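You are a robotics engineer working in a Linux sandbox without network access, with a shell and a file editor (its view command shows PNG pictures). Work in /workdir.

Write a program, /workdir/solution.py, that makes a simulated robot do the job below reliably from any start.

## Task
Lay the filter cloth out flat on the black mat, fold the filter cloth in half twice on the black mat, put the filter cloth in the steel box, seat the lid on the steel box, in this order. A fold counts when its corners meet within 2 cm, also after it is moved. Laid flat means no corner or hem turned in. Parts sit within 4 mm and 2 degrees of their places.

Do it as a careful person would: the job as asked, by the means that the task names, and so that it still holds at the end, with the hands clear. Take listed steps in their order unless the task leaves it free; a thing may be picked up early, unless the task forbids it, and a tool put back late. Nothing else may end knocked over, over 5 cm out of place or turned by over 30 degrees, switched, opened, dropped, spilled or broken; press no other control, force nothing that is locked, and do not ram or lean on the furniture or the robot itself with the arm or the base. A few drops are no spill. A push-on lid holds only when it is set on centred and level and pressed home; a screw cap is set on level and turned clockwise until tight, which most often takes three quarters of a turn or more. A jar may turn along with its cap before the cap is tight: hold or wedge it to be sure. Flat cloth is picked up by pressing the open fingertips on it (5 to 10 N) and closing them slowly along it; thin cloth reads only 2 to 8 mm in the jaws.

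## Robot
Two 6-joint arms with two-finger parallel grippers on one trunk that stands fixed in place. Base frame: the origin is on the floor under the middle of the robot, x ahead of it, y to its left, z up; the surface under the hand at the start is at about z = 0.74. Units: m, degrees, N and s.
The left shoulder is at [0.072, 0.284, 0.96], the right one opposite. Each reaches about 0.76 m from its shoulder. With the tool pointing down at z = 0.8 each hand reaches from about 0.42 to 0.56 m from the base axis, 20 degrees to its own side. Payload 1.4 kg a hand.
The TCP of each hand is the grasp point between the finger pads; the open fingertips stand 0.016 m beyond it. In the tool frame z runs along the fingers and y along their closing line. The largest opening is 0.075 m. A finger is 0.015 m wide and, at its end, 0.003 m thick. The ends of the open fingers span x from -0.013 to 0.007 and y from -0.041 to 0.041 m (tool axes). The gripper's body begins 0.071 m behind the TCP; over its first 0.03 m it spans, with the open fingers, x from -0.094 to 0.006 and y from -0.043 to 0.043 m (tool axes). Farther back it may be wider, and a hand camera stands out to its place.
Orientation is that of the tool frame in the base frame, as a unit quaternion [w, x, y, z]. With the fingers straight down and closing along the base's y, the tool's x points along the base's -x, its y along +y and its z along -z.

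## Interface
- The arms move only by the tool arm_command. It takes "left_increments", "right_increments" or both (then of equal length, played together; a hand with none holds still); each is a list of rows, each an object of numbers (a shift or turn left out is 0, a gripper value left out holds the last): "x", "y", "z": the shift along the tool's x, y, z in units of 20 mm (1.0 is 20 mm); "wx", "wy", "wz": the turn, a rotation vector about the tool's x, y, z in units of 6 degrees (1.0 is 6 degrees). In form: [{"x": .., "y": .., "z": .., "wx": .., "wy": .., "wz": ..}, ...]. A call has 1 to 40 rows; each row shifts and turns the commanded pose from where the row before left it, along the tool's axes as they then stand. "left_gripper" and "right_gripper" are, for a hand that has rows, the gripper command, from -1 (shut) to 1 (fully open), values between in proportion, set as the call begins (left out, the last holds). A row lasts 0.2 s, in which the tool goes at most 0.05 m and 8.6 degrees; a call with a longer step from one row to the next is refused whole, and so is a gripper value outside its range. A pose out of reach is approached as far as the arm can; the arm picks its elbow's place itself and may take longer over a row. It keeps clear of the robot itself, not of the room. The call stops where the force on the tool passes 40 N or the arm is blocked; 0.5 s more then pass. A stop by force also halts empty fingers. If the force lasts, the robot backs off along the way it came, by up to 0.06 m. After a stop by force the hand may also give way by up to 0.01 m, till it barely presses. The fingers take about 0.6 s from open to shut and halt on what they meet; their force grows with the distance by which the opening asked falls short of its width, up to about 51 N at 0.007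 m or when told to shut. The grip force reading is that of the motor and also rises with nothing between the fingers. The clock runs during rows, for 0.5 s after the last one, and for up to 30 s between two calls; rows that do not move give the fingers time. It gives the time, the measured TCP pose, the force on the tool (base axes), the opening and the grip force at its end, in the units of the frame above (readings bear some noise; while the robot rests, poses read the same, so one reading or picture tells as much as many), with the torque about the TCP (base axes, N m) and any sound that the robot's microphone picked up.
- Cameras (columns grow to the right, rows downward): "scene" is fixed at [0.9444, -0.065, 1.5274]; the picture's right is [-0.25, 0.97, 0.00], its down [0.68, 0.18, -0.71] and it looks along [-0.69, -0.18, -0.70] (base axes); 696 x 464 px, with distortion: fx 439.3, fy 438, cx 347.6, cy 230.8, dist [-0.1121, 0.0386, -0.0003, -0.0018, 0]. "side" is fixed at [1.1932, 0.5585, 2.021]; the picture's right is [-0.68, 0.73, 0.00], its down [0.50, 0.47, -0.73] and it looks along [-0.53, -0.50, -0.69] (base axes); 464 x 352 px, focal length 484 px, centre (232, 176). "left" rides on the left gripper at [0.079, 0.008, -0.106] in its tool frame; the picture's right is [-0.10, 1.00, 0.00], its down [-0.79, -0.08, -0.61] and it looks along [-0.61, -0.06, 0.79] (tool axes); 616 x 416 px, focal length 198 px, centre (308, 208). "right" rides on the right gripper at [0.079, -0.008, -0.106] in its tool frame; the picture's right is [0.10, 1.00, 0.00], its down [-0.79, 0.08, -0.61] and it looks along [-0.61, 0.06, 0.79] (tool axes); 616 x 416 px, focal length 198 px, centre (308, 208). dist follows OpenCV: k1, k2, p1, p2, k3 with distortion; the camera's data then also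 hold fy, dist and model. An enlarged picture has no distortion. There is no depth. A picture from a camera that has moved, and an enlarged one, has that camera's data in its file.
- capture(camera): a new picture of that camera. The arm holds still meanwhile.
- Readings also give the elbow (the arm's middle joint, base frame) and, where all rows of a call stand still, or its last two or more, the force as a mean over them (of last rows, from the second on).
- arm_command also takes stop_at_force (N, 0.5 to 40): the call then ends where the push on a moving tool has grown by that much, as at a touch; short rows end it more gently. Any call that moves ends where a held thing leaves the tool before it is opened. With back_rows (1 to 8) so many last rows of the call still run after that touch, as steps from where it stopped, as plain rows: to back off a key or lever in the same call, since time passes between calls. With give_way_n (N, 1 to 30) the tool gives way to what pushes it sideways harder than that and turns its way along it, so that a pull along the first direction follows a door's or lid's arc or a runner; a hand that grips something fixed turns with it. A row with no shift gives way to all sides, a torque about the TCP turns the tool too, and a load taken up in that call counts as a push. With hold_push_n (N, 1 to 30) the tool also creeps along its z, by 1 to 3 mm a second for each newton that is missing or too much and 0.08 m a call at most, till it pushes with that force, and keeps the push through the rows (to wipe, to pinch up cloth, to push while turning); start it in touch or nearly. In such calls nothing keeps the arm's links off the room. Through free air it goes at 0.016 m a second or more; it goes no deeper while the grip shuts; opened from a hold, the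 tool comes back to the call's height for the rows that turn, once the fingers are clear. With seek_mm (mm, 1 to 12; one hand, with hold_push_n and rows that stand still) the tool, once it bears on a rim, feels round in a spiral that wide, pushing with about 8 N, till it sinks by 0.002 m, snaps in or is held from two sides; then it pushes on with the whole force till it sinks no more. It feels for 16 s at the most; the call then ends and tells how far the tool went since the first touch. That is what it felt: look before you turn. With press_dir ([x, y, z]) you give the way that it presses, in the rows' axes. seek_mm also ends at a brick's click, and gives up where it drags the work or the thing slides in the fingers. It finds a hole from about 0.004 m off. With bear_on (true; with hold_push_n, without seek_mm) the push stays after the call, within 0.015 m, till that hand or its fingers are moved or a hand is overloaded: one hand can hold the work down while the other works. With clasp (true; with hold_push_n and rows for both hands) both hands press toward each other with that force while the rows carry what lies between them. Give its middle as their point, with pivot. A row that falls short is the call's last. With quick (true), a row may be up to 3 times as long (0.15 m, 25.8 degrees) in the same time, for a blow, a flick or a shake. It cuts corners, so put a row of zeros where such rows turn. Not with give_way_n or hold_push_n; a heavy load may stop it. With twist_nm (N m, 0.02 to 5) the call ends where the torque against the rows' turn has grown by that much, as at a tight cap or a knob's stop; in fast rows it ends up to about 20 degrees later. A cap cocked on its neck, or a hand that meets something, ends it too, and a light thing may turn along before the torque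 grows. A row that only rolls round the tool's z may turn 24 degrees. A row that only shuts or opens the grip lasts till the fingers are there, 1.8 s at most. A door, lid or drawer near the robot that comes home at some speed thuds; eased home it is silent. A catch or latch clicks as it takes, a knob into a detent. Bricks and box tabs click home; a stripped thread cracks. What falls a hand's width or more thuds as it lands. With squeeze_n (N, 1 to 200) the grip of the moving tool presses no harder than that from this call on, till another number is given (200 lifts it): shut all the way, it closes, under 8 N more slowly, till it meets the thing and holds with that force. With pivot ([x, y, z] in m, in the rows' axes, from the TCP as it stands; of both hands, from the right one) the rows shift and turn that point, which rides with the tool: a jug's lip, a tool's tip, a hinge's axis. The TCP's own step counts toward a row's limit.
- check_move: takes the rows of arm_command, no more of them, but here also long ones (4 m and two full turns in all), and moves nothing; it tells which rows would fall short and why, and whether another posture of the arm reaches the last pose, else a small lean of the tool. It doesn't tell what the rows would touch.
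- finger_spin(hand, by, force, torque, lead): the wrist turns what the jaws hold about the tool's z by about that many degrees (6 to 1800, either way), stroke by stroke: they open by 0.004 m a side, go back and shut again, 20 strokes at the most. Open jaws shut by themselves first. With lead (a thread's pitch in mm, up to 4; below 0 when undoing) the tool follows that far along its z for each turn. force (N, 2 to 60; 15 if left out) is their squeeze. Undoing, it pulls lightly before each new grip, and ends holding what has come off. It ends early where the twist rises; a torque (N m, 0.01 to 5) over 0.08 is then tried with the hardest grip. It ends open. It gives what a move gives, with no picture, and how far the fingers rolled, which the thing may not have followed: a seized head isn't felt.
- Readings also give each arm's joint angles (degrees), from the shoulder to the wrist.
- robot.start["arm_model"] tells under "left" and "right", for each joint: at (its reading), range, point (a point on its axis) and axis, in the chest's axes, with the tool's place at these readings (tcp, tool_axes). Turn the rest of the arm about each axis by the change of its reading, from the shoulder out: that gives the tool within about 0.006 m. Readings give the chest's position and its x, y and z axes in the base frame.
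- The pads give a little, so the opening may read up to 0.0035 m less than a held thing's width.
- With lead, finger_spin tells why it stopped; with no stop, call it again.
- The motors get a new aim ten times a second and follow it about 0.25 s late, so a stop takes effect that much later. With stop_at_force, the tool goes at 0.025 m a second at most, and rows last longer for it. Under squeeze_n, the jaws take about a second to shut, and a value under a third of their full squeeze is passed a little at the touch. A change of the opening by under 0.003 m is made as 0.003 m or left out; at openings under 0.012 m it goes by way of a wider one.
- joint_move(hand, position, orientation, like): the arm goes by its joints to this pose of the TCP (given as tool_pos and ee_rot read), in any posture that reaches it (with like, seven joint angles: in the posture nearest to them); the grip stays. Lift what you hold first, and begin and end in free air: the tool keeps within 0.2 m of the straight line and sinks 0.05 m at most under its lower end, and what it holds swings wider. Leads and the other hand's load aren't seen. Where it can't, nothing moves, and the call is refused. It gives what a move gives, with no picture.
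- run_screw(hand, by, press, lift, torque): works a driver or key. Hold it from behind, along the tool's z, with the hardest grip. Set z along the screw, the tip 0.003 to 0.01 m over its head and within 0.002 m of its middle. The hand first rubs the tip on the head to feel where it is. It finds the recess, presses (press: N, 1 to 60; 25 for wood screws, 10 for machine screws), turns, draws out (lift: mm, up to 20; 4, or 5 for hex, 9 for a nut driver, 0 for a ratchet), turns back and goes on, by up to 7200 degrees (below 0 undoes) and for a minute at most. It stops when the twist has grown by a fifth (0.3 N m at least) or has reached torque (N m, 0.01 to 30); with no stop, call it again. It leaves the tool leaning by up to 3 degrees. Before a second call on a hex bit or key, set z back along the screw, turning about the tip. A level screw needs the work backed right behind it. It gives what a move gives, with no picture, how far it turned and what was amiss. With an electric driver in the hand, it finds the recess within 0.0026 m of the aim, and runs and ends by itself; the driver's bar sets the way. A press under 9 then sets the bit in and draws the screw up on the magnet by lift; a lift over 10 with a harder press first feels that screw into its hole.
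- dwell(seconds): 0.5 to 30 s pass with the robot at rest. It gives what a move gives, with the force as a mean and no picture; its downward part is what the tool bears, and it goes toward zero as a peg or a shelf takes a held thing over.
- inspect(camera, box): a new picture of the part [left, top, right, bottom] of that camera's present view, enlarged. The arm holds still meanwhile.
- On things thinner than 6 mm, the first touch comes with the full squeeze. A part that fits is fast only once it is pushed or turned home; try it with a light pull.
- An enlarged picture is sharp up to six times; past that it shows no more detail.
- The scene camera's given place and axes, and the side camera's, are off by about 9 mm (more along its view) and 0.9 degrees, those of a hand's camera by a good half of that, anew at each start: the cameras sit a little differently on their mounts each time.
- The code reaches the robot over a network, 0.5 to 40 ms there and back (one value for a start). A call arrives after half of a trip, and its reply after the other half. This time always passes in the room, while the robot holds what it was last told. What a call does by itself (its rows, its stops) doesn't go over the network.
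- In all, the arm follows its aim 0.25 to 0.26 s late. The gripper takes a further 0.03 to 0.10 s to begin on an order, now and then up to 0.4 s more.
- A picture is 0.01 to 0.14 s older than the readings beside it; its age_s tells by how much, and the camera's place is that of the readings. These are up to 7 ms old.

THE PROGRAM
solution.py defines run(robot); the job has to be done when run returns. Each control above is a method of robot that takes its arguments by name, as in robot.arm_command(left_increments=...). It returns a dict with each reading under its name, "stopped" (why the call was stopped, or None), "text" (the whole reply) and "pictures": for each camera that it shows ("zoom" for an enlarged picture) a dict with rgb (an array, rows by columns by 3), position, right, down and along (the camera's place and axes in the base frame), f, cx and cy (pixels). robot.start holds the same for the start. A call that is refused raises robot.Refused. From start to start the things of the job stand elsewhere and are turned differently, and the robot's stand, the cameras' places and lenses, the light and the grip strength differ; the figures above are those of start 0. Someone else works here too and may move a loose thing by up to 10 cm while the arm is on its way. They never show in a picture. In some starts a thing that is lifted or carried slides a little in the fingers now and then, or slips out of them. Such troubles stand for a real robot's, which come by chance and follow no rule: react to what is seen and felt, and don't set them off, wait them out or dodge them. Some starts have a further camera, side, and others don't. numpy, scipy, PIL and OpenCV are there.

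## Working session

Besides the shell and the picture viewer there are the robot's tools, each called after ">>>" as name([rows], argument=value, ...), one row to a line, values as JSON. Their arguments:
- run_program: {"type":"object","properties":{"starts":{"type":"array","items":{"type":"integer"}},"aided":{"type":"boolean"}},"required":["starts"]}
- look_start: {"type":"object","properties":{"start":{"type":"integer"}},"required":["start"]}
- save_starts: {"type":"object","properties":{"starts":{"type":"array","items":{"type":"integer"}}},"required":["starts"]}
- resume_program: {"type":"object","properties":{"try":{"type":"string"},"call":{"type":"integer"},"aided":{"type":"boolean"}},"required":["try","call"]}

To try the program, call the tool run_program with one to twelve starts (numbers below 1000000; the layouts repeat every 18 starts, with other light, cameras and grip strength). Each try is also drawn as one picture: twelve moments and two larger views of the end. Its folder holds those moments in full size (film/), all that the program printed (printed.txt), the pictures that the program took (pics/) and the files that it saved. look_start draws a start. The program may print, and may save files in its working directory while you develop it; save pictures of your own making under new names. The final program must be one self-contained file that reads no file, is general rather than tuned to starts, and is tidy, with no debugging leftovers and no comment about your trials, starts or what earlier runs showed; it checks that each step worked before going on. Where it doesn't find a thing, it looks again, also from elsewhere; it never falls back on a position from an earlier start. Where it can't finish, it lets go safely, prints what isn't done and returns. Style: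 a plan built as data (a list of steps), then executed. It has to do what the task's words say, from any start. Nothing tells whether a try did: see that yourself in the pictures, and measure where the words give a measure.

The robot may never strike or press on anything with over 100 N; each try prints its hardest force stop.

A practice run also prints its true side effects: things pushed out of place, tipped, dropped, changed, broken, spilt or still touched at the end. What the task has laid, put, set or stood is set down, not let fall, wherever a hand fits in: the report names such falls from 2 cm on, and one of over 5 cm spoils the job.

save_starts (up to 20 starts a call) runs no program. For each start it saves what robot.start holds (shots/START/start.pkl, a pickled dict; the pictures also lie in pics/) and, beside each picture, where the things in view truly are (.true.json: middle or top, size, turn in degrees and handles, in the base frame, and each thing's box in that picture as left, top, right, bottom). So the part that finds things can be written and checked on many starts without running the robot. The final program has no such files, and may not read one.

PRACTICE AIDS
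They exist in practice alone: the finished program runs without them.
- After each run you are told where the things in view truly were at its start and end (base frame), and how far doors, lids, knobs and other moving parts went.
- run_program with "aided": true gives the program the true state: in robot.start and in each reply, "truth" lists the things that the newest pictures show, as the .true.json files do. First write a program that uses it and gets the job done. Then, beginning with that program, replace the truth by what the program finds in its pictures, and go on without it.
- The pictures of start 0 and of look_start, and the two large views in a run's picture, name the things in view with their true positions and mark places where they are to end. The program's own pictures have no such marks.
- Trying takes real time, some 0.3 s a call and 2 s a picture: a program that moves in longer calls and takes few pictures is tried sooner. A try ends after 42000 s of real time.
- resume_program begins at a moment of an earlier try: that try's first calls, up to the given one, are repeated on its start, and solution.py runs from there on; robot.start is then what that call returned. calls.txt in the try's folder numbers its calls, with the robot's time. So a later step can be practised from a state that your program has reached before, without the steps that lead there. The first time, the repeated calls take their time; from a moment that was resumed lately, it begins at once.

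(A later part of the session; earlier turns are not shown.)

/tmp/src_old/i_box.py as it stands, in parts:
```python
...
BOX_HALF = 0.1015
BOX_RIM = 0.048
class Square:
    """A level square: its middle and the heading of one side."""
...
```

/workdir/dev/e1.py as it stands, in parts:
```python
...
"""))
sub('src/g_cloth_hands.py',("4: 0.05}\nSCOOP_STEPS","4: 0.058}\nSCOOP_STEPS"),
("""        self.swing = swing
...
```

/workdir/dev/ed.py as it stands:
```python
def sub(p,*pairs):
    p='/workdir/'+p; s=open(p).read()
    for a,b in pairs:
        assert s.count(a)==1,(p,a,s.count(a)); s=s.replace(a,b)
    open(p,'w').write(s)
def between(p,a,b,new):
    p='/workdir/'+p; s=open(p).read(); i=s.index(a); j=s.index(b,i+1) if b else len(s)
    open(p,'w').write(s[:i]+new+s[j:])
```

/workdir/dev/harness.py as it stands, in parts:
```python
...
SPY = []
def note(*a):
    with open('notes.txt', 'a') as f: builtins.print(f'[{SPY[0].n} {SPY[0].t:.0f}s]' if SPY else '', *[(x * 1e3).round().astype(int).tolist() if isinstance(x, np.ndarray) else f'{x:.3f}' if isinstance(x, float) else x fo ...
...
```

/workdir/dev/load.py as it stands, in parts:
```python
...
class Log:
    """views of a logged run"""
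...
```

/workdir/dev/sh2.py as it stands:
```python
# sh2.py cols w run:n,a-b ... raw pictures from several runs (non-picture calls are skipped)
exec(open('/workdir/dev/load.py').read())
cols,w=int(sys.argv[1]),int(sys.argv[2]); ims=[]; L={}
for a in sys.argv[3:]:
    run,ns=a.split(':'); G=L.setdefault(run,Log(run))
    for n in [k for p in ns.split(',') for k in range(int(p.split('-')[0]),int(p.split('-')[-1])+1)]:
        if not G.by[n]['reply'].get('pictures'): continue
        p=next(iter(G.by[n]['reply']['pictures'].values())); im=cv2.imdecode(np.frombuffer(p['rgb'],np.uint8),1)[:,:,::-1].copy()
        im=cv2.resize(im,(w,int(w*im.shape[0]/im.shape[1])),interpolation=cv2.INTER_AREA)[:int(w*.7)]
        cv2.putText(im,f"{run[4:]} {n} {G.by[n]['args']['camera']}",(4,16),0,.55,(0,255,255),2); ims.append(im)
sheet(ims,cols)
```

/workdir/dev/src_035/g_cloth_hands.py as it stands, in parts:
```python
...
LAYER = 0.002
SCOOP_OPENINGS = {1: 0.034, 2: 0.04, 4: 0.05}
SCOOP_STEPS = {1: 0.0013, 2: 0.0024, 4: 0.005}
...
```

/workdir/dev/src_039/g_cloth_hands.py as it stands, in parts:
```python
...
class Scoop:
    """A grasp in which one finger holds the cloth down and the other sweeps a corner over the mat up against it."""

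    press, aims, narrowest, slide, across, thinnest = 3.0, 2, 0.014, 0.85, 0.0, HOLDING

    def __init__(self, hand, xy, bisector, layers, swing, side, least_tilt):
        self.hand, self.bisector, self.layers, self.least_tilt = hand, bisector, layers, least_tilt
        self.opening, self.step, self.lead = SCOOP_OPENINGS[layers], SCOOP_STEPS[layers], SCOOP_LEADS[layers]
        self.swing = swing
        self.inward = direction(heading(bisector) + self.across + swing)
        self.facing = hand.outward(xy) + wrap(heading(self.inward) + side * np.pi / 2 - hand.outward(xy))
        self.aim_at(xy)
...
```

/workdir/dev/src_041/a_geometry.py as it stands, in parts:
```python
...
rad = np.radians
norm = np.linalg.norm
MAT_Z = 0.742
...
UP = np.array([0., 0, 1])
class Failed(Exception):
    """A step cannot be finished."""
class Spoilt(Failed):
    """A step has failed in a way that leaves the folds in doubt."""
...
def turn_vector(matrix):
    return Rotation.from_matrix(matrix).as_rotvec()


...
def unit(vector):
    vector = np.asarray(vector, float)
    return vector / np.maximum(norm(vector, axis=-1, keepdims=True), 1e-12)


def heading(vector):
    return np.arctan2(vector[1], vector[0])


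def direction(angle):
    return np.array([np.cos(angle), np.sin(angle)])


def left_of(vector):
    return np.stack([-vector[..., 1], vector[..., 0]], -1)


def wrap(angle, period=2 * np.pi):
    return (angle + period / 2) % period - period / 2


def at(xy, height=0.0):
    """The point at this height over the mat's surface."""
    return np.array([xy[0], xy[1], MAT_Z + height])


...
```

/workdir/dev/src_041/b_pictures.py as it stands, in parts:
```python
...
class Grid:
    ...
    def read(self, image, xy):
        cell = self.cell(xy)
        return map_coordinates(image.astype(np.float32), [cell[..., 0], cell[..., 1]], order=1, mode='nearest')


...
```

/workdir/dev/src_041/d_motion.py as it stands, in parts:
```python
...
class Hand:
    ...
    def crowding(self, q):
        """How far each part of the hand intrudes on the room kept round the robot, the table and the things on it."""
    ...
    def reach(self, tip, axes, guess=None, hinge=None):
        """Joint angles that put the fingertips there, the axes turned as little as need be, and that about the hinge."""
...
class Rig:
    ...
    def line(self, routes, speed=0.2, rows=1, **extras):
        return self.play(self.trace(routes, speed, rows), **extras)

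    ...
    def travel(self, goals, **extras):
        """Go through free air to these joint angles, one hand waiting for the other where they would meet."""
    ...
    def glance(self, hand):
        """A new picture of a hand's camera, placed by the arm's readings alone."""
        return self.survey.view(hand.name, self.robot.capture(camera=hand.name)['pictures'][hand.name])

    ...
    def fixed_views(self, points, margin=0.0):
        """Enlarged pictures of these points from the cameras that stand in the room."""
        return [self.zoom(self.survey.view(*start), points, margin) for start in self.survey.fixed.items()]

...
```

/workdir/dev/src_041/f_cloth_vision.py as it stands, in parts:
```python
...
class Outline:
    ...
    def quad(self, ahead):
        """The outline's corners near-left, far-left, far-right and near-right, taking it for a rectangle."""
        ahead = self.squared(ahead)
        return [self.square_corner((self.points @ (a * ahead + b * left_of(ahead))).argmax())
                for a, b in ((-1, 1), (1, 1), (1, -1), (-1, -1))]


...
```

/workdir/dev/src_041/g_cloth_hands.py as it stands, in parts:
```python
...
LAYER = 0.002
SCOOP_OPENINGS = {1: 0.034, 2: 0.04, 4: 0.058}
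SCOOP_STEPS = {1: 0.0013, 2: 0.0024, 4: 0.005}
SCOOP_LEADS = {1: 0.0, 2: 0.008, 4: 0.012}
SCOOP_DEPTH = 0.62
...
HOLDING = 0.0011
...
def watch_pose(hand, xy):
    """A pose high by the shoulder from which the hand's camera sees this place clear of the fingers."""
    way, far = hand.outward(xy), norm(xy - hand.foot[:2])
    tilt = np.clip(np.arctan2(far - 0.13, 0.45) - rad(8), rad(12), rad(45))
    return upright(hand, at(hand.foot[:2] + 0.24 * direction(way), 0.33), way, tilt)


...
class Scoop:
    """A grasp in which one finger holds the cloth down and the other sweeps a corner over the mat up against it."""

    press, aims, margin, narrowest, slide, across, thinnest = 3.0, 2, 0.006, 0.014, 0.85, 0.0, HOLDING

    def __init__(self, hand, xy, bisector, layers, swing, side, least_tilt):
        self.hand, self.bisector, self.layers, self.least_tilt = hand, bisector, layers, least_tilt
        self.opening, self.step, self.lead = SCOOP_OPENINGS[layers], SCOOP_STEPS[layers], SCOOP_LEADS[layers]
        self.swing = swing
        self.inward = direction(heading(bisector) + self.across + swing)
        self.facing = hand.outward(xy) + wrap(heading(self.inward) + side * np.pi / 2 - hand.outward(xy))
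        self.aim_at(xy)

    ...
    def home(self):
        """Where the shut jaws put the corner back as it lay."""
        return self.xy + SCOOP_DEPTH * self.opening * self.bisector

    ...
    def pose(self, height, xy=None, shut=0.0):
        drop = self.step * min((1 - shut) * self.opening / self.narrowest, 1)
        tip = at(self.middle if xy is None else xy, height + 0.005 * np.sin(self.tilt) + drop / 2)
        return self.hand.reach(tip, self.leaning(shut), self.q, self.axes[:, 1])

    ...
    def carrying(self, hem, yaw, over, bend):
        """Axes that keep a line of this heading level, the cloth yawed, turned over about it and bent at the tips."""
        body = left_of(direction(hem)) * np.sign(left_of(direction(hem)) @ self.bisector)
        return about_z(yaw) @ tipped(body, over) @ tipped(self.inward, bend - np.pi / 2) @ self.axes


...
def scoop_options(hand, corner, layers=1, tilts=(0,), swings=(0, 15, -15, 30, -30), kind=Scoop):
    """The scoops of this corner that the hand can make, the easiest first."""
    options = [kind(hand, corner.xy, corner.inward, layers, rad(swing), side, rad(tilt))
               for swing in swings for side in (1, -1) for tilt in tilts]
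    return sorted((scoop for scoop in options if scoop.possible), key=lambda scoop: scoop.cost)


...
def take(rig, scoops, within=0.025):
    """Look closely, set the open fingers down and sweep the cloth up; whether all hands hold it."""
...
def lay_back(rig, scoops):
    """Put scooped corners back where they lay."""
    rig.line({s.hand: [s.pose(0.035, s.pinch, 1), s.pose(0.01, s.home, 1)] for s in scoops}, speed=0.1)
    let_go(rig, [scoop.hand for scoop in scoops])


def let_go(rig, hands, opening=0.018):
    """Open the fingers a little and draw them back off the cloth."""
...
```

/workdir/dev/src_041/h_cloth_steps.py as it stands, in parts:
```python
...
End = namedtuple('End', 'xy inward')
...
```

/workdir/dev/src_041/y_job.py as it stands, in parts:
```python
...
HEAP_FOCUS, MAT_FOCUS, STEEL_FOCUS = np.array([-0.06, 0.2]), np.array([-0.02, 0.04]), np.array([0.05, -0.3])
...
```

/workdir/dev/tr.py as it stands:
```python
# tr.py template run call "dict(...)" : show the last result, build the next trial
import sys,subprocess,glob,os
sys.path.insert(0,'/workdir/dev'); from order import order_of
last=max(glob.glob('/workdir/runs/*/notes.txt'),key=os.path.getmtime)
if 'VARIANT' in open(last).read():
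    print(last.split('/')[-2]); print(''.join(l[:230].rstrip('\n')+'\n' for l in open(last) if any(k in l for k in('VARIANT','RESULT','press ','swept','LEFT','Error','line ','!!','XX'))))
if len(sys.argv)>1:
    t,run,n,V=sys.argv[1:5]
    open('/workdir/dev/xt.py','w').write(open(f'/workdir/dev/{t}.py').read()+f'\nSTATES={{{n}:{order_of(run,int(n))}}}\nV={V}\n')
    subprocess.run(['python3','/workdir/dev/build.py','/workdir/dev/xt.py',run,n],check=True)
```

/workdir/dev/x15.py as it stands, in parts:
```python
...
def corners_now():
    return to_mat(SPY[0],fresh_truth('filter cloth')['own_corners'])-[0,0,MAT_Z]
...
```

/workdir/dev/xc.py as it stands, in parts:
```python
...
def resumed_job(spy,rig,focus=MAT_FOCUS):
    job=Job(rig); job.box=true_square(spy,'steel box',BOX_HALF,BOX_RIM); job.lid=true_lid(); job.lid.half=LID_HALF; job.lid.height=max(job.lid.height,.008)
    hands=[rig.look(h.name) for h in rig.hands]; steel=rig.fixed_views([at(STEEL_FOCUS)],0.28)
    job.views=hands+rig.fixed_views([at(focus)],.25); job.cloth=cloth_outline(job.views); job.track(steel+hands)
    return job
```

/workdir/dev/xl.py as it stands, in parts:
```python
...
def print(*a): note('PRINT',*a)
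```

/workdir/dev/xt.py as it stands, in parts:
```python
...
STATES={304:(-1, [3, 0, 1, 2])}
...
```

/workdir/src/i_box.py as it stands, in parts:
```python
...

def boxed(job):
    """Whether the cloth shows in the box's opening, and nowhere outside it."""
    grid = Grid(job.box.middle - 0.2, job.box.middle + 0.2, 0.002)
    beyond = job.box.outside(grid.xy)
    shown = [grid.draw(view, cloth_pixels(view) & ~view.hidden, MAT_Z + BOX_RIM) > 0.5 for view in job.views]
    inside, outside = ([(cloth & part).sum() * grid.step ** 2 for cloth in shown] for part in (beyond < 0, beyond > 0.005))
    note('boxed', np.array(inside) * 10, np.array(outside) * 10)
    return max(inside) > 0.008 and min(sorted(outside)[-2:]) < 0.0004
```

View /workdir/dev/t.png

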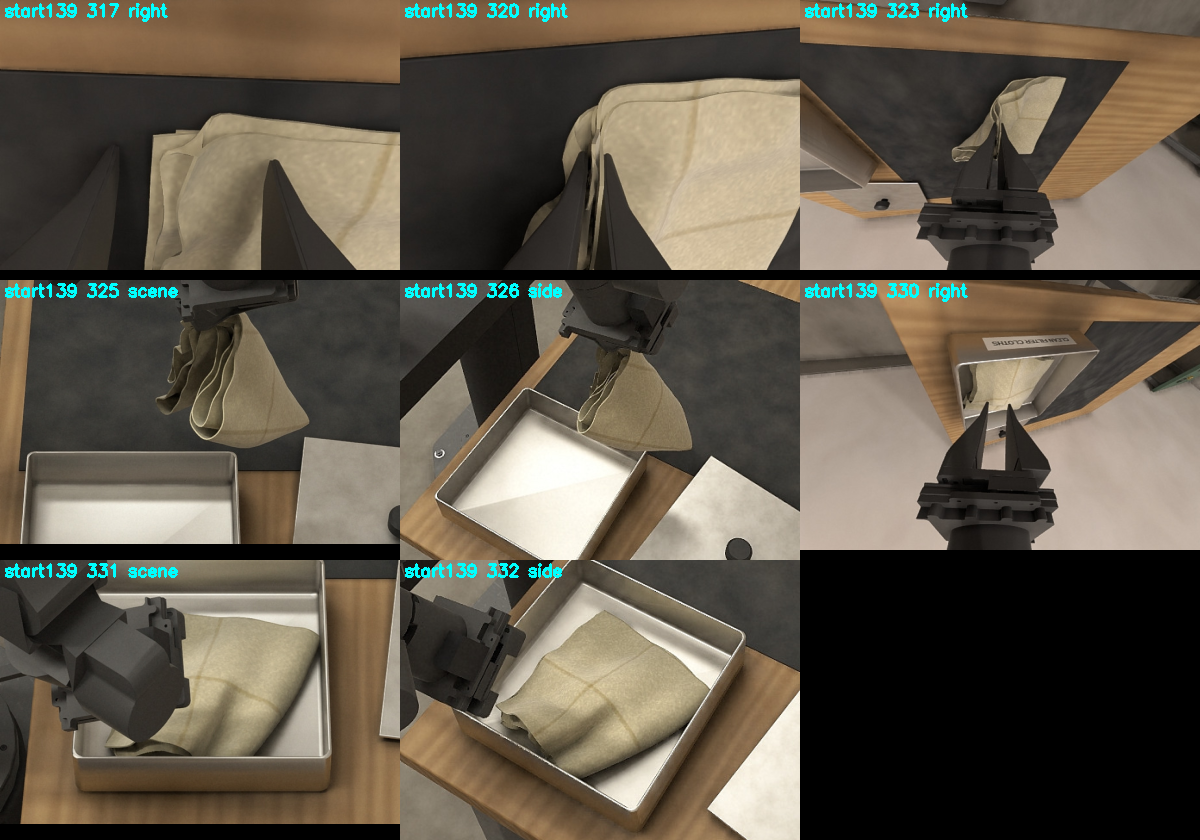

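```bash
cd /workdir; cat > src/i_box.py.new <<'EOF'


# ---------------------------------------------------------------- into the box

BOX_LIFTING = ((0.008, 0.03, 15, 70), (0.03, 0.06, 35, 45))
BOX_HANGING = ((0.1, 0.14, 50, 15), (0.16, 0.235, 55, 5), (0.16, 0.27, 65, 5))
BOX_TRAILING = ((0.165, 0.27, 65, 5), (0.15, 0.2, 65, 5), (0.07, 0.135, 50, 15), (0.02, 0.07, 28, 30), (0, 0.025, 8, 48))
BOX_PINCH = np.array([0.045, 0.06])


def packet_route(scoop, start, origin, yaw, stops):
    """Joint angles for stops that are so far along the yawed diagonal, so high, with the cloth so steep and so bent."""
    route, diagonal = [start], direction(heading(scoop.bisector) + yaw)
    for along, height, steep, bend in stops:
        axes = scoop.carrying(heading(scoop.bisector) + np.pi / 2, yaw, rad(steep), rad(bend))
        route.append(scoop.hand.reach(at(origin + along * diagonal, height), axes, route[-1], np.r_[left_of(diagonal), 0]))
    return route[1:]


def box_cloth(job):
    """Scoop up the four loose corners together, hang the cloth by them, and trail it along the box's diagonal."""
    rig, box, hand = job.rig, job.box, job.rig.right
    corner = job.cloth.quad(job.site.ahead)[0 if job.hem_side > 0 else 3]
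    options = scoop_options(hand, corner, 4, (0,), (-45 * job.hem_side,))
    scoop = next((scoop for scoop in options if direction(scoop.facing) @ job.site.ahead > 0), None)
    if not scoop:
        raise Failed('the folded cloth is out of reach')
    if not take(rig, [scoop], 0.02):
        raise Failed('the folded cloth cannot be taken')
    route = packet_route(scoop, hand.q, scoop.pinch, 0, BOX_LIFTING + BOX_HANGING)
    if not rig.line({hand: route[:2]}, speed=0.1) or stage_dropped(scoop):
        lay_back(rig, [scoop])
        raise Spoilt('a layer was left behind')
    yaw = wrap(box.yaw + np.pi / 4 - heading(scoop.bisector), np.pi / 2)
    sides = [direction(heading(scoop.bisector) + yaw + k * scoop.swing) for k in (1, -1)]
    route += packet_route(scoop, route[-1], box.middle - BOX_PINCH @ sides, yaw, BOX_TRAILING)
    for part in (slice(2, 6), slice(6, None)):
        if not rig.line({hand: route[part]}, speed=0.14) or hand.width < HOLDING:
            raise Spoilt('the cloth was lost on the way')
        stage_fold(part.start, [scoop])
    let_go(rig, [hand], 0.022)
EOF
python3 - <<'EOF'
old=open('/workdir/src/i_box.py').read()
new=open('/workdir/src/i_box.py.new').read()
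open('/workdir/src/i_box.py','w').write(new+'\n\n'+old[old.index('def boxed(job):'):])
EOF
rm src/i_box.py.new
python3 - <<'EOF'
import sys; sys.path.insert(0,'/workdir/dev')
from ed import *
sub('src/g_cloth_hands.py',("SCOOP_OPENINGS = {1: 0.034, 2: 0.04, 4: 0.058}","SCOOP_OPENINGS = {1: 0.034, 2: 0.04, 4: 0.05}"),
 ("SCOOP_LEADS = {1: 0.0, 2: 0.008, 4: 0.012}","SCOOP_LEADS = {1: 0.0, 2: 0.008, 4: 0.016}\nSCOOP_MARGINS = {1: 0.006, 2: 0.006, 4: 0.008}"),
 ("press, aims, margin, narrowest, slide, across, thinnest = 3.0, 2, 0.006, 0.014, 0.85, 0.0, HOLDING","press, aims, narrowest, slide, across, thinnest = 3.0, 2, 0.014, 0.85, 0.0, HOLDING"),
 ("        self.swing = swing\n","        self.swing, self.margin = swing, SCOOP_MARGINS[layers]\n"),
 ("        return self.xy + SCOOP_DEPTH * self.opening * self.bisector","        return self.xy + SCOOP_DEPTH * self.opening * self.bisector"))
EOF
cat > dev/x29.py <<'EOF'
def tool_tips(s):
    C=corners_now(); t,A=s.hand.pose(); return (C[ORDER]-(t-[0,0,MAT_Z]))@A
def stage_dropped(s):
    SPY[0].rig.glance(s.hand); C=corners_now(); missed=bool((C[:,2]<.025).any()); note('   LEFT',f'pic{SPY[0].n} missed {missed} tool',tool_tips(s)); return missed
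def stage_fold(tag,scoops):
    h=scoops[0].hand; SPY[0].rig.fixed_views([h.tip-[0,0,.1*(tag==2)]],.16); note('XX tool z',h.pose()[1][:,2],'y',h.pose()[1][:,1])
def stage_scoop(tag,scoops):
    if tag in('down','shut'): SPY[0].inspect(camera='right',box=[218,120,398,242])
def spread_now(tag,u):
    P=corners_now()[ORDER]; Q=P-P.mean(0); u=np.r_[u,0]; v=np.cross(UP,u)
    note('RESULT',tag,'out',Q@u,'lat',Q@v,'z',P[:,2],f'D {max(norm(a-b) for a in P for b in P)*1e3:.0f} xy {max(norm((a-b)[:2]) for a in P for b in P)*1e3:.0f}')
ORDER=None
def experiment(spy,rig,resumed):
    global ORDER
    hem,ORDER=STATES[spy.n]
    job=resumed_job(spy,rig); job.hem_side=hem
    note('VARIANT',V); spread_now('F2',unit(np.array([-1.,hem])))
    globals().update(V)
    try: box_cloth(job)
    except Failed as e: return note('RESULT',e)
    rig.travel({rig.right:watch_pose(rig.right,STEEL_FOCUS)})
    rig.glance(rig.right); c=corners_now().mean(0)[:2]
    spread_now('BOX',unit(np.sign(c-job.box.middle))); rig.fixed_views([at(job.box.middle)],.12)
EOF
cat > dev/an109.py <<'EOF'
exec(open('/workdir/dev/load.py').read())
for run,n,hem in (('039_start139',304,-1),):
    G=Log(run); rig=G.rig(n); hand=rig.right
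    for hem,xy in ((-1,(-.2,-.048)),(1,(-.2,.14)),(1,(-.14,.14)),(-1,(-.14,-.05))):
        c=End(np.array(xy),unit(np.array([1.,-hem])))
        box=Square(np.array([-.1,-.317]),0.,BOX_HALF+.0015,BOX_RIM); rig.obstacles['box']=box
        s=[s for s in scoop_options(hand,c,4,(0,),(-45*hem,)) if direction(s.facing)[0]>0][0]
        print('hem',hem,xy,'foot',hand.foot,'tilt',np.degrees(s.tilt))
        route=packet_route(s,s.q,s.pinch,0,BOX_LIFTING+BOX_HANGING)
        yaw=wrap(box.yaw+np.pi/4-heading(s.bisector),np.pi/2)
        sides=[direction(heading(s.bisector)+yaw+k*s.swing) for k in (1,-1)]
        route+=packet_route(s,route[-1],box.middle-BOX_PINCH@sides,yaw,BOX_TRAILING)
        for q,st in zip(route,BOX_LIFTING+BOX_HANGING+BOX_TRAILING):
            t,A=hand.pose(q); W=s.carrying(heading(s.bisector)+np.pi/2,0,rad(st[2]),rad(st[3]))
            print('  ',(t-[0,0,MAT_Z]).round(3),'z',A[:,2].round(2),'want',W[:,2].round(2),'err',np.degrees(turn_vector(A@W.T)).round(),'q',np.degrees(q).round(),'crowd',hand.crowding(q).max().round(4))
EOF
python3 dev/an109.py
```

```text
hem -1 (-0.2, -0.048) foot [-0.418 -0.28   0.96 ] tilt 0.0
   [-0.177 -0.     0.03 ] z [-0.18  0.16 -0.97] want [-0.18  0.16 -0.97] err [ 0. -0.  0.] q [ 38.  41.  96.  43.  16. -37.] crowd 0.0
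   [-0.161  0.015  0.06 ] z [-0.35  0.36 -0.87] want [-0.35  0.36 -0.87] err [-0.  0.  0.] q [ 32.  47.  86.  53.  32. -37.] crowd 0.0
   [-0.112  0.065  0.14 ] z [-0.31  0.65 -0.69] want [-0.31  0.65 -0.69] err [ 0. -0.  0.] q [ 28.  46.  76.  53.  49. -50.] crowd 0.0
   [-0.069  0.107  0.235] z [-0.26  0.73 -0.63] want [-0.26  0.73 -0.63] err [-0. -0.  0.] q [ 29.  52.  48.  67.  53. -61.] crowd 0.0
   [-0.069  0.107  0.27 ] z [-0.25  0.74 -0.63] want [-0.34  0.65 -0.68] err [ 7. -7. -1.] q [ 29.  52.  39.  75.  52. -63.] crowd 0.0
   [-0.043 -0.245  0.27 ] z [ 0.2   0.83 -0.52] want [-0.34  0.65 -0.68] err [ 15. -33. -13.] q [-20.  32.  75.  82.  60.  -3.] crowd 0.0
   [-0.054 -0.256  0.2  ] z [ 0.05  0.78 -0.62] want [-0.34  0.65 -0.68] err [  9. -24.  -9.] q [-19.  40.  75.  82.  51.  -0.] crowd 0.0
   [-0.111 -0.313  0.135] z [-0.11  0.69 -0.71] want [-0.31  0.65 -0.69] err [  2. -12.  -5.] q [-25.  44.  81.  82.  38.  14.] crowd 0.0
   [-0.146 -0.348  0.07 ] z [-0.22  0.65 -0.73] want [-0.22  0.65 -0.73] err [-0. -0.  0.] q [-29.  51.  84.  78.  30.  29.] crowd 0.0
   [-0.16  -0.362  0.025] z [-0.21  0.38 -0.9 ] want [-0.08  0.59 -0.8 ] err [-14.   8.   3.] q [-25.  44.  99.  57.  17.  27.] crowd 0.0
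hem 1 (-0.2, 0.14) foot [-0.418 -0.28   0.96 ] tilt 14.0
   [-0.169  0.092  0.03 ] z [ 0.07 -0.16 -0.99] want [ 0.07 -0.16 -0.99] err [ 0. -0. -0.] q [ 55.  61.  55.  67.  -5. -50.] crowd 0.0
   [-0.153  0.077  0.06 ] z [-0.13 -0.09 -0.99] want [-0.12 -0.32 -0.94] err [14.  1. -0.] q [ 49.  68.  38.  82.   5. -34.] crowd 0.0
   [-0.104  0.027  0.14 ] z [ 0.12 -0.14 -0.98] want [-0.1  -0.59 -0.8 ] err [ 28. -11.   7.] q [ 47.  54.  43.  82.  -8. -13.] crowd 0.0
   [-0.061 -0.015  0.235] z [ 0.54 -0.34 -0.77] want [-0.06 -0.66 -0.75] err [ 16. -29.  22.] q [ 51.  45.  47.  82. -37.  -3.] crowd 0.0
   [-0.061 -0.015  0.27 ] z [ 0.6  -0.32 -0.73] want [-0.16 -0.56 -0.81] err [ 11. -41.  22.] q [ 52.  41.  46.  82. -40.  -1.] crowd 0.0
   [-0.043 -0.389  0.27 ] z [ 0.03 -0.7  -0.71] want [-0.16 -0.56 -0.81] err [-10. -13.   2.] q [  5.  32.  68.  82. -42.  28.] crowd 0.0
   [-0.054 -0.378  0.2  ] z [-0.13 -0.59 -0.8 ] want [-0.16 -0.56 -0.81] err [-2. -2.  0.] q [  3.  39.  70.  82. -33.  30.] crowd 0.0
   [-0.111 -0.321  0.135] z [-0.1  -0.59 -0.8 ] want [-0.1  -0.59 -0.8 ] err [-0.  0.  0.] q [ 12.  33.  95.  67. -31.  11.] crowd 0.0
   [-0.146 -0.286  0.07 ] z [ 0.02 -0.62 -0.79] want [ 0.02 -0.62 -0.79] err [ 0. -0. -0.] q [ 20.  31. 113.  49. -33.  -8.] crowd 0.0
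   [-0.16  -0.272  0.025] z [ 0.05 -0.42 -0.91] want [ 0.17 -0.57 -0.8 ] err [11.  8. -0.] q [ 17.  27. 124.  32. -22.  -8.] crowd 0.0
hem 1 (-0.14, 0.14) foot [-0.418 -0.28   0.96 ] tilt 24.000000000000004
   [-0.109  0.092  0.03 ] z [ 0.24 -0.14 -0.96] want [ 0.24 -0.14 -0.96] err [ 0. -0. -0.] q [ 52.  63.  51.  63. -13. -46.] crowd 0.0
   [-0.093  0.077  0.06 ] z [ 0.09 -0.08 -0.99] want [ 0.05 -0.29 -0.96] err [12. -2.  1.] q [ 47.  68.  34.  76.  -5. -32.] crowd 0.0
   [-0.044  0.027  0.14 ] z [ 0.29 -0.12 -0.95] want [ 0.05 -0.52 -0.85] err [ 24. -12.   8.] q [ 44.  57.  39.  75. -14.  -8.] crowd 0.0
   [-0.001 -0.015  0.235] z [ 0.61 -0.32 -0.73] want [ 0.08 -0.58 -0.81] err [ 11. -27.  20.] q [ 46.  50.  39.  75. -39.   7.] crowd 0.0
   [-0.001 -0.015  0.27 ] z [ 0.7  -0.37 -0.61] want [-0.02 -0.48 -0.88] err [ -1. -41.  21.] q [ 49.  49.  39.  75. -48.   9.] crowd 0.0
   [-0.043 -0.389  0.27 ] z [ 0.04 -0.54 -0.84] want [-0.02 -0.48 -0.88] err [-4. -4.  0.] q [  1.  29.  65.  82. -30.  38.] crowd 0.0
   [-0.054 -0.378  0.2  ] z [-0.02 -0.48 -0.88] want [-0.02 -0.48 -0.88] err [0. 0. 0.] q [  1.  31.  78.  72. -26.  37.] crowd 0.0
   [-0.111 -0.321  0.135] z [ 0.05 -0.52 -0.85] want [ 0.05 -0.52 -0.85] err [ 0. -0. -0.] q [ 12.  22. 106.  55. -29.  18.] crowd 0.0
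   [-0.146 -0.286  0.07 ] z [ 0.18 -0.57 -0.8 ] want [ 0.18 -0.57 -0.8 ] err [-0.  0. -0.] q [ 22.  22. 125.  35. -34.  -2.] crowd 0.0
   [-0.16  -0.272  0.025] z [ 0.24 -0.42 -0.88] want [ 0.33 -0.54 -0.77] err [8. 7. 0.] q [ 20.  20. 136.  18. -26.  -6.] crowd 0.0
hem -1 (-0.14, -0.05) foot [-0.418 -0.28   0.96 ] tilt 0.0
   [-0.117 -0.002  0.03 ] z [-0.18  0.16 -0.97] want [-0.18  0.16 -0.97] err [ 0. -0.  0.] q [ 33.  51.  78.  53.  16. -32.] crowd 0.0
   [-0.101  0.013  0.06 ] z [-0.35  0.36 -0.87] want [-0.35  0.36 -0.87] err [ 0. -0.  0.] q [ 27.  59.  62.  67.  31. -33.] crowd 0.0
   [-0.052  0.063  0.14 ] z [-0.31  0.65 -0.69] want [-0.31  0.65 -0.69] err [-0. -0.  0.] q [ 24.  63.  45.  71.  49. -45.] crowd 0.0
   [-0.009  0.105  0.235] z [-0.15  0.83 -0.54] want [-0.26  0.73 -0.63] err [ 9. -9. -2.] q [ 25.  59.  39.  59.  57. -59.] crowd 0.0
   [-0.009  0.105  0.27 ] z [-0.12  0.85 -0.52] want [-0.34  0.65 -0.68] err [ 17. -17.  -3.] q [ 25.  55.  39.  58.  57. -62.] crowd 0.0
   [-0.043 -0.245  0.27 ] z [ 0.2   0.83 -0.52] want [-0.34  0.65 -0.68] err [ 15. -33. -13.] q [-20.  32.  75.  82.  60.  -2.] crowd 0.0
   [-0.054 -0.256  0.2  ] z [ 0.05  0.78 -0.62] want [-0.34  0.65 -0.68] err [  9. -24.  -9.] q [-19.  40.  75.  82.  51.  -0.] crowd 0.0
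   [-0.111 -0.313  0.135] z [-0.11  0.69 -0.71] want [-0.31  0.65 -0.69] err [  2. -12.  -5.] q [-25.  44.  81.  82.  38.  14.] crowd 0.0
   [-0.146 -0.348  0.07 ] z [-0.22  0.65 -0.73] want [-0.22  0.65 -0.73] err [-0. -0.  0.] q [-29.  51.  84.  78.  30.  29.] crowd 0.0
   [-0.16  -0.362  0.025] z [-0.21  0.38 -0.9 ] want [-0.08  0.59 -0.8 ] err [-14.   8.   3.] q [-25.  44.  99.  57.  17.  27.] crowd 0.0
```

```bash
cd /workdir; python3 - <<'EOF'
import sys; sys.path.insert(0,'/workdir/dev')
from ed import *
between('src/i_box.py',"BOX_LIFTING =","def boxed(job):",'''BOX_LIFTING = ((0.008, 0.03, 0, 15, 70), (0.03, 0.06, 0, 35, 45), (0.09, 0.14, 0.1, 50, 15), (0.13, 0.225, 0.5, 55, 5),
               (0.13, 0.27, 0.9, 65, 5))
BOX_TRAILING = ((0.165, 0.27, 1, 65, 5), (0.15, 0.2, 1, 65, 5), (0.07, 0.135, 1, 50, 15), (0.02, 0.07, 1, 28, 30),
                (0, 0.025, 1, 8, 48))
BOX_PINCH = np.array([0.045, 0.06])


def packet_route(scoop, start, origin, way, yaw, stops):
    """Joint angles for stops so far that way and so high, the cloth yawed by such a share, so steep and so bent."""
    route, square = [start], heading(scoop.bisector) + np.pi / 2
    for along, height, share, steep, bend in stops:
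        route.append(scoop.hand.reach(at(origin + along * way, height), scoop.carrying(square, share * yaw, rad(steep), rad(bend)),
                                      route[-1], np.r_[direction(square + share * yaw), 0]))
    return route[1:]


def box_cloth(job):
    """Scoop up the four loose corners together, hang the cloth by them, and trail it along the box's diagonal."""
    rig, box, hand = job.rig, job.box, job.rig.right
    corner = job.cloth.quad(job.site.ahead)[0 if job.hem_side > 0 else 3]
    options = scoop_options(hand, corner, 4, (0,), (-45 * job.hem_side,))
    scoop = next((scoop for scoop in options if direction(scoop.facing) @ job.site.ahead > 0), None)
    if not scoop:
        raise Failed('the folded cloth is out of reach')
    if not take(rig, [scoop], 0.02):
        raise Failed('the folded cloth cannot be taken')
    yaw = job.hem_side * np.pi / 2 + wrap(box.yaw + np.pi / 4 - heading(scoop.bisector), np.pi / 2)
    route = packet_route(scoop, hand.q, scoop.pinch, scoop.bisector, yaw, BOX_LIFTING)
    if not rig.line({hand: route[:2]}, speed=0.1) or stage_dropped(scoop):
        lay_back(rig, [scoop])
        raise Spoilt('a layer was left behind')
    diagonal = heading(scoop.bisector) + yaw
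    end = box.middle - BOX_PINCH @ [direction(diagonal + scoop.swing), direction(diagonal - scoop.swing)]
    route += packet_route(scoop, route[-1], end, direction(diagonal), yaw, BOX_TRAILING)
    for part in (slice(2, 6), slice(6, None)):
        if not rig.line({hand: route[part]}, speed=0.14) or hand.width < HOLDING:
            raise Spoilt('the cloth was lost on the way')
        stage_fold(part.start, [scoop])
    let_go(rig, [hand], 0.022)


''')
EOF
tail -12 src/i_box.py
cat > dev/an109.py <<'EOF'
exec(open('/workdir/dev/load.py').read())
for run,n,hem in (('039_start139',304,-1),):
    G=Log(run); rig=G.rig(n); hand=rig.right
    for hem,xy in ((-1,(-.2,-.048)),(1,(-.2,.14)),(1,(-.14,.14)),(-1,(-.14,-.05))):
        c=End(np.array(xy),unit(np.array([1.,-hem])))
        box=Square(np.array([-.1,-.317]),0.,BOX_HALF+.0015,BOX_RIM); rig.obstacles['box']=box
        s=[s for s in scoop_options(hand,c,4,(0,),(-45*hem,)) if direction(s.facing)[0]>0][0]
        print('hem',hem,xy,'foot',hand.foot,'tilt',np.degrees(s.tilt))
        yaw=hem*np.pi/2+wrap(box.yaw+np.pi/4-heading(s.bisector),np.pi/2)
        route=packet_route(s,s.q,s.pinch,s.bisector,yaw,BOX_LIFTING)
        dg=heading(s.bisector)+yaw
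        route+=packet_route(s,route[-1],box.middle-BOX_PINCH@[direction(dg+s.swing),direction(dg-s.swing)],direction(dg),yaw,BOX_TRAILING)
        for q,st in zip(route,BOX_LIFTING+BOX_TRAILING):
            t,A=hand.pose(q); W=s.carrying(heading(s.bisector)+np.pi/2,yaw*st[2],rad(st[3]),rad(st[4]))
            print('  ',(t-[0,0,MAT_Z]).round(3),'z',A[:,2].round(2),'want',W[:,2].round(2),'err',np.degrees(turn_vector(A@W.T)).round(),'q',np.degrees(q).round(),'crowd',hand.crowding(q).max().round(4))
EOF
python3 dev/an109.py
```

```text
        stage_fold(part.start, [scoop])
    let_go(rig, [hand], 0.022)


def boxed(job):
    """Whether the cloth shows in the box's opening, and nowhere outside it."""
    grid = Grid(job.box.middle - 0.2, job.box.middle + 0.2, 0.002)
    beyond = job.box.outside(grid.xy)
    shown = [grid.draw(view, cloth_pixels(view) & ~view.hidden, MAT_Z + BOX_RIM) > 0.5 for view in job.views]
    inside, outside = ([(cloth & part).sum() * grid.step ** 2 for cloth in shown] for part in (beyond < 0, beyond > 0.005))
    note('boxed', np.array(inside) * 10, np.array(outside) * 10)
    return max(inside) > 0.008 and min(sorted(outside)[-2:]) < 0.0004
hem -1 (-0.2, -0.048) foot [-0.418 -0.28   0.96 ] tilt 0.0
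   [-0.177 -0.     0.03 ] z [-0.18  0.16 -0.97] want [-0.18  0.16 -0.97] err [ 0. -0.  0.] q [ 38.  41.  96.  43.  16. -37.] crowd 0.0
   [-0.161  0.015  0.06 ] z [-0.35  0.36 -0.87] want [-0.35  0.36 -0.87] err [-0.  0.  0.] q [ 32.  47.  86.  53.  32. -37.] crowd 0.0
   [-0.119  0.058  0.14 ] z [-0.21  0.69 -0.69] want [-0.21  0.69 -0.69] err [-0.  0. -0.] q [ 27.  37.  93.  37.  48. -62.] crowd 0.0
   [-0.09   0.086  0.225] z [ 0.35  0.7  -0.62] want [ 0.33  0.7  -0.63] err [-2. -5.  3.] q [  35.   10.  120.   -0.   24. -111.] crowd 0.0
   [-0.09   0.086  0.27 ] z [ 0.95  0.22 -0.23] want [ 0.59  0.44 -0.68] err [-30. -44.   2.] q [  60.    7.  133.  -32.  -44. -111.] crowd 0.0
   [-0.028 -0.374  0.27 ] z [ 0.65  0.34 -0.68] want [ 0.65  0.34 -0.68] err [-0. -0.  0.] q [-37.   4. 111.  38.  43. -94.] crowd 0.0
   [-0.039 -0.363  0.2  ] z [ 0.65  0.34 -0.68] want [ 0.65  0.34 -0.68] err [-0.  0. -0.] q [-36.   6. 126.  21.  43. -94.] crowd 0.0
   [-0.096 -0.306  0.135] z [ 0.65  0.31 -0.69] want [ 0.65  0.31 -0.69] err [-0.  0. -0.] q [-32.  -2. 150.   0.  39. -89.] crowd 0.0
   [-0.131 -0.271  0.07 ] z [ 0.64  0.23 -0.73] want [ 0.65  0.22 -0.73] err [1. 1. 0.] q [-24.   3. 166. -24.  30. -83.] crowd 0.0
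   [-0.145 -0.257  0.025] z [ 0.38  0.21 -0.9 ] want [ 0.59  0.08 -0.8 ] err [ 8. 14.  1.] q [-16.  11. 156.  -7.  20. -79.] crowd 0.0
hem 1 (-0.2, 0.14) foot [-0.418 -0.28   0.96 ] tilt 14.0
   [-0.169  0.092  0.03 ] z [ 0.07 -0.16 -0.99] want [ 0.07 -0.16 -0.99] err [ 0. -0. -0.] q [ 55.  61.  55.  67.  -5. -50.] crowd 0.0
   [-0.153  0.077  0.06 ] z [-0.13 -0.09 -0.99] want [-0.12 -0.32 -0.94] err [14.  1. -0.] q [ 49.  68.  38.  82.   5. -34.] crowd 0.0
   [-0.111  0.034  0.14 ] z [ 0.3  -0.28 -0.91] want [-0.01 -0.6  -0.8 ] err [ 19. -15.  10.] q [ 54.  55.  44.  82. -21. -12.] crowd 0.0
   [-0.082  0.006  0.225] z [ 0.67 -0.44 -0.6 ] want [ 0.42 -0.51 -0.75] err [  3. -18.   4.] q [ 60.  49.  53.  82. -50.  15.] crowd 0.0
   [-0.082  0.006  0.27 ] z [ 0.53 -0.25 -0.81] want [ 0.53 -0.25 -0.81] err [0. 0. 0.] q [ 58.  36.  58.  80. -33.  62.] crowd 0.0
   [-0.028 -0.26   0.27 ] z [ 0.57 -0.18 -0.8 ] want [ 0.56 -0.16 -0.81] err [ 2. -1. -4.] q [ 17.  -6. 114.  40. -18. 111.] crowd 0.0
   [-0.039 -0.271  0.2  ] z [ 0.57 -0.18 -0.8 ] want [ 0.56 -0.16 -0.81] err [ 2. -1. -5.] q [ 16.  -6. 130.  23. -17. 111.] crowd 0.0
   [-0.096 -0.327  0.135] z [ 0.58 -0.15 -0.8 ] want [ 0.59 -0.1  -0.8 ] err [ 1. -1. -6.] q [  5. -14. 153.   4. -10. 111.] crowd 0.0
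   [-0.131 -0.363  0.07 ] z [ 0.57 -0.08 -0.82] want [ 0.62  0.02 -0.79] err [-3.  3. -6.] q [ -9.  -6. 165. -16.   2. 111.] crowd 0.0
   [-0.145 -0.377  0.025] z [ 0.42 -0.02 -0.91] want [ 0.57  0.17 -0.8 ] err [-10.  11.  -4.] q [-16.   6. 159. -11.   7. 111.] crowd 0.0
hem 1 (-0.14, 0.14) foot [-0.418 -0.28   0.96 ] tilt 24.000000000000004
   [-0.109  0.092  0.03 ] z [ 0.24 -0.14 -0.96] want [ 0.24 -0.14 -0.96] err [ 0. -0. -0.] q [ 52.  63.  51.  63. -13. -46.] crowd 0.0
   [-0.093  0.077  0.06 ] z [ 0.09 -0.08 -0.99] want [ 0.05 -0.29 -0.96] err [12. -2.  1.] q [ 47.  68.  34.  76.  -5. -32.] crowd 0.0
   [-0.051  0.034  0.14 ] z [ 0.37 -0.19 -0.91] want [ 0.13 -0.51 -0.85] err [ 18. -12.   9.] q [ 48.  58.  39.  76. -21.  -2.] crowd 0.0
   [-0.022  0.006  0.225] z [ 0.59 -0.34 -0.73] want [ 0.47 -0.36 -0.81] err [ 1. -9.  1.] q [ 52.  53.  39.  79. -40.  32.] crowd 0.0
   [-0.022  0.006  0.27 ] z [ 0.47 -0.1  -0.88] want [ 0.47 -0.1  -0.88] err [-0.  0.  0.] q [ 49.  39.  49.  76. -22.  75.] crowd 0.0
   [-0.028 -0.26   0.27 ] z [ 0.45 -0.1  -0.89] want [ 0.48 -0.02 -0.88] err [-1.  1. -7.] q [ 14.  -2. 104.  51. -10. 111.] crowd 0.0
   [-0.039 -0.271  0.2  ] z [ 0.43 -0.14 -0.89] want [ 0.48 -0.02 -0.88] err [-3.  3. -8.] q [ 14.  -1. 119.  37. -11. 111.] crowd 0.0
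   [-0.096 -0.327  0.135] z [ 0.35 -0.19 -0.91] want [ 0.52  0.05 -0.85] err [-11.  10. -10.] q [  6.  -5. 137.  26. -11. 111.] crowd 0.0
   [-0.131 -0.363  0.07 ] z [ 0.33 -0.13 -0.93] want [ 0.57  0.18 -0.8 ] err [-16.  16.  -9.] q [ -5.  -1. 150.  10.  -4. 111.] crowd 0.0
   [-0.145 -0.377  0.025] z [ 0.27 -0.01 -0.96] want [ 0.54  0.33 -0.77] err [-19.  19.  -7.] q [-14.   9. 150.   5.   5. 111.] crowd 0.0
hem -1 (-0.14, -0.05) foot [-0.418 -0.28   0.96 ] tilt 0.0
   [-0.117 -0.002  0.03 ] z [-0.18  0.16 -0.97] want [-0.18  0.16 -0.97] err [ 0. -0.  0.] q [ 33.  51.  78.  53.  16. -32.] crowd 0.0
   [-0.101  0.013  0.06 ] z [-0.35  0.36 -0.87] want [-0.35  0.36 -0.87] err [ 0. -0.  0.] q [ 27.  59.  62.  67.  31. -33.] crowd 0.0
   [-0.059  0.056  0.14 ] z [-0.21  0.69 -0.69] want [-0.21  0.69 -0.69] err [ 0. -0.  0.] q [ 24.  49.  71.  50.  48. -57.] crowd 0.0
   [-0.03   0.084  0.225] z [ 0.35  0.7  -0.62] want [ 0.33  0.7  -0.63] err [-0. -3.  1.] q [  30.   20.  107.    4.   28. -111.] crowd 0.0
   [-0.03   0.084  0.27 ] z [ 0.94  0.22 -0.27] want [ 0.59  0.44 -0.68] err [-29. -41.   2.] q [  51.   12.  124.  -28.  -34. -111.] crowd 0.0
   [-0.028 -0.374  0.27 ] z [ 0.65  0.34 -0.68] want [ 0.65  0.34 -0.68] err [-0. -0.  0.] q [-37.   4. 111.  38.  43. -94.] crowd 0.0
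   [-0.039 -0.363  0.2  ] z [ 0.65  0.34 -0.68] want [ 0.65  0.34 -0.68] err [-0.  0. -0.] q [-36.   6. 126.  21.  43. -94.] crowd 0.0
   [-0.096 -0.306  0.135] z [ 0.65  0.31 -0.69] want [ 0.65  0.31 -0.69] err [-0.  0. -0.] q [-32.  -2. 150.   0.  39. -89.] crowd 0.0
   [-0.131 -0.271  0.07 ] z [ 0.64  0.23 -0.73] want [ 0.65  0.22 -0.73] err [1. 1. 0.] q [-24.   3. 166. -24.  30. -83.] crowd 0.0
   [-0.145 -0.257  0.025] z [ 0.38  0.21 -0.9 ] want [ 0.59  0.08 -0.8 ] err [ 8. 14.  1.] q [-16.  11. 156.  -7.  20. -79.] crowd 0.0
```

```bash
cd /workdir; python3 - <<'EOF'
import sys; sys.path.insert(0,'/workdir/dev')
from ed import *
sub('src/i_box.py',("(0.13, 0.225, 0.5, 55, 5),","(0.13, 0.225, 0.45, 55, 5),"),("(0.13, 0.27, 0.9, 65, 5))","(0.13, 0.27, 0.55, 60, 5))"))
EOF
python3 dev/tr.py x29 039_start139 304 "dict()" | tail -1
```

```text
(no output)
```

>>> resume_program(try="039_start139", call=304, aided=true)

```text
start 139: the program ran to its end; ended at 383 s after 32 calls; force stops 0; side effects: none; picture: runs/047_start139/film.png
truly, at the start (base frame, m): filter cloth middle [0.429, 0.252, 0.758], its own corners [[0.464, 0.34, 0.743], [0.502, 0.197, 0.741], [0.467, 0.133, 0.743], [0.354, 0.272, 0.741]], 25% lying open; black mat top [0.48, -0.02, 0.742], turned -90.0 degrees; cloth box top [0.38, -0.337, 0.744], turned -90.0 degrees; steel lid middle [0.643, -0.302, 0.758], turned -8.0 degrees; steel box middle [0.38, -0.337, 0.765], turned -90.0 degrees
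truly, at the end (base frame, m): filter cloth middle [0.395, -0.36, 0.757], its own corners [[0.429, -0.352, 0.748], [0.304, -0.264, 0.745], [0.304, -0.27, 0.753], [0.319, -0.42, 0.745]], 25% lying open; black mat top [0.48, -0.02, 0.742], turned -90.0 degrees; cloth box top [0.38, -0.337, 0.744], turned -90.0 degrees; steel lid middle [0.643, -0.302, 0.758], turned -8.0 degrees; steel box middle [0.38, -0.337, 0.765], turned -90.0 degrees
```

```bash
cd /workdir; cat runs/047*/notes.txt | cut -c1-220; python3 dev/sh2.py 3 520 047_start139:317-336
```

```text
[311 0s] VARIANT {}
[311 0s] RESULT F2 out [2, 8, -8, -2] lat [1, 4, -1, -4] z [1, 6, 8, 11] D 17 xy 17
[316 355s]  miss [-5, -1]
[316 355s] press r [-202.  -48.] in 89 face -1 tilt 0 z-0 off -5,-1 F9 step 5.0 |
[320 360s]   swept w110 lag -5 z4.9
[324 364s]    LEFT pic324 missed False tool [[5, -3, -2], [13, -5, -13], [5, 7, -17], [8, 8, -27]]
[327 372s] XX tool z [652, 348, -674] y [705, -605, 369]
[330 376s] XX tool z [384, 203, -900] y [923, -106, 370]
[334 383s] RESULT BOX out [-52, -82, 69, 65] lat [80, -46, -19, -15] z [3, 6, 3, 11] D 157 xy 157
```

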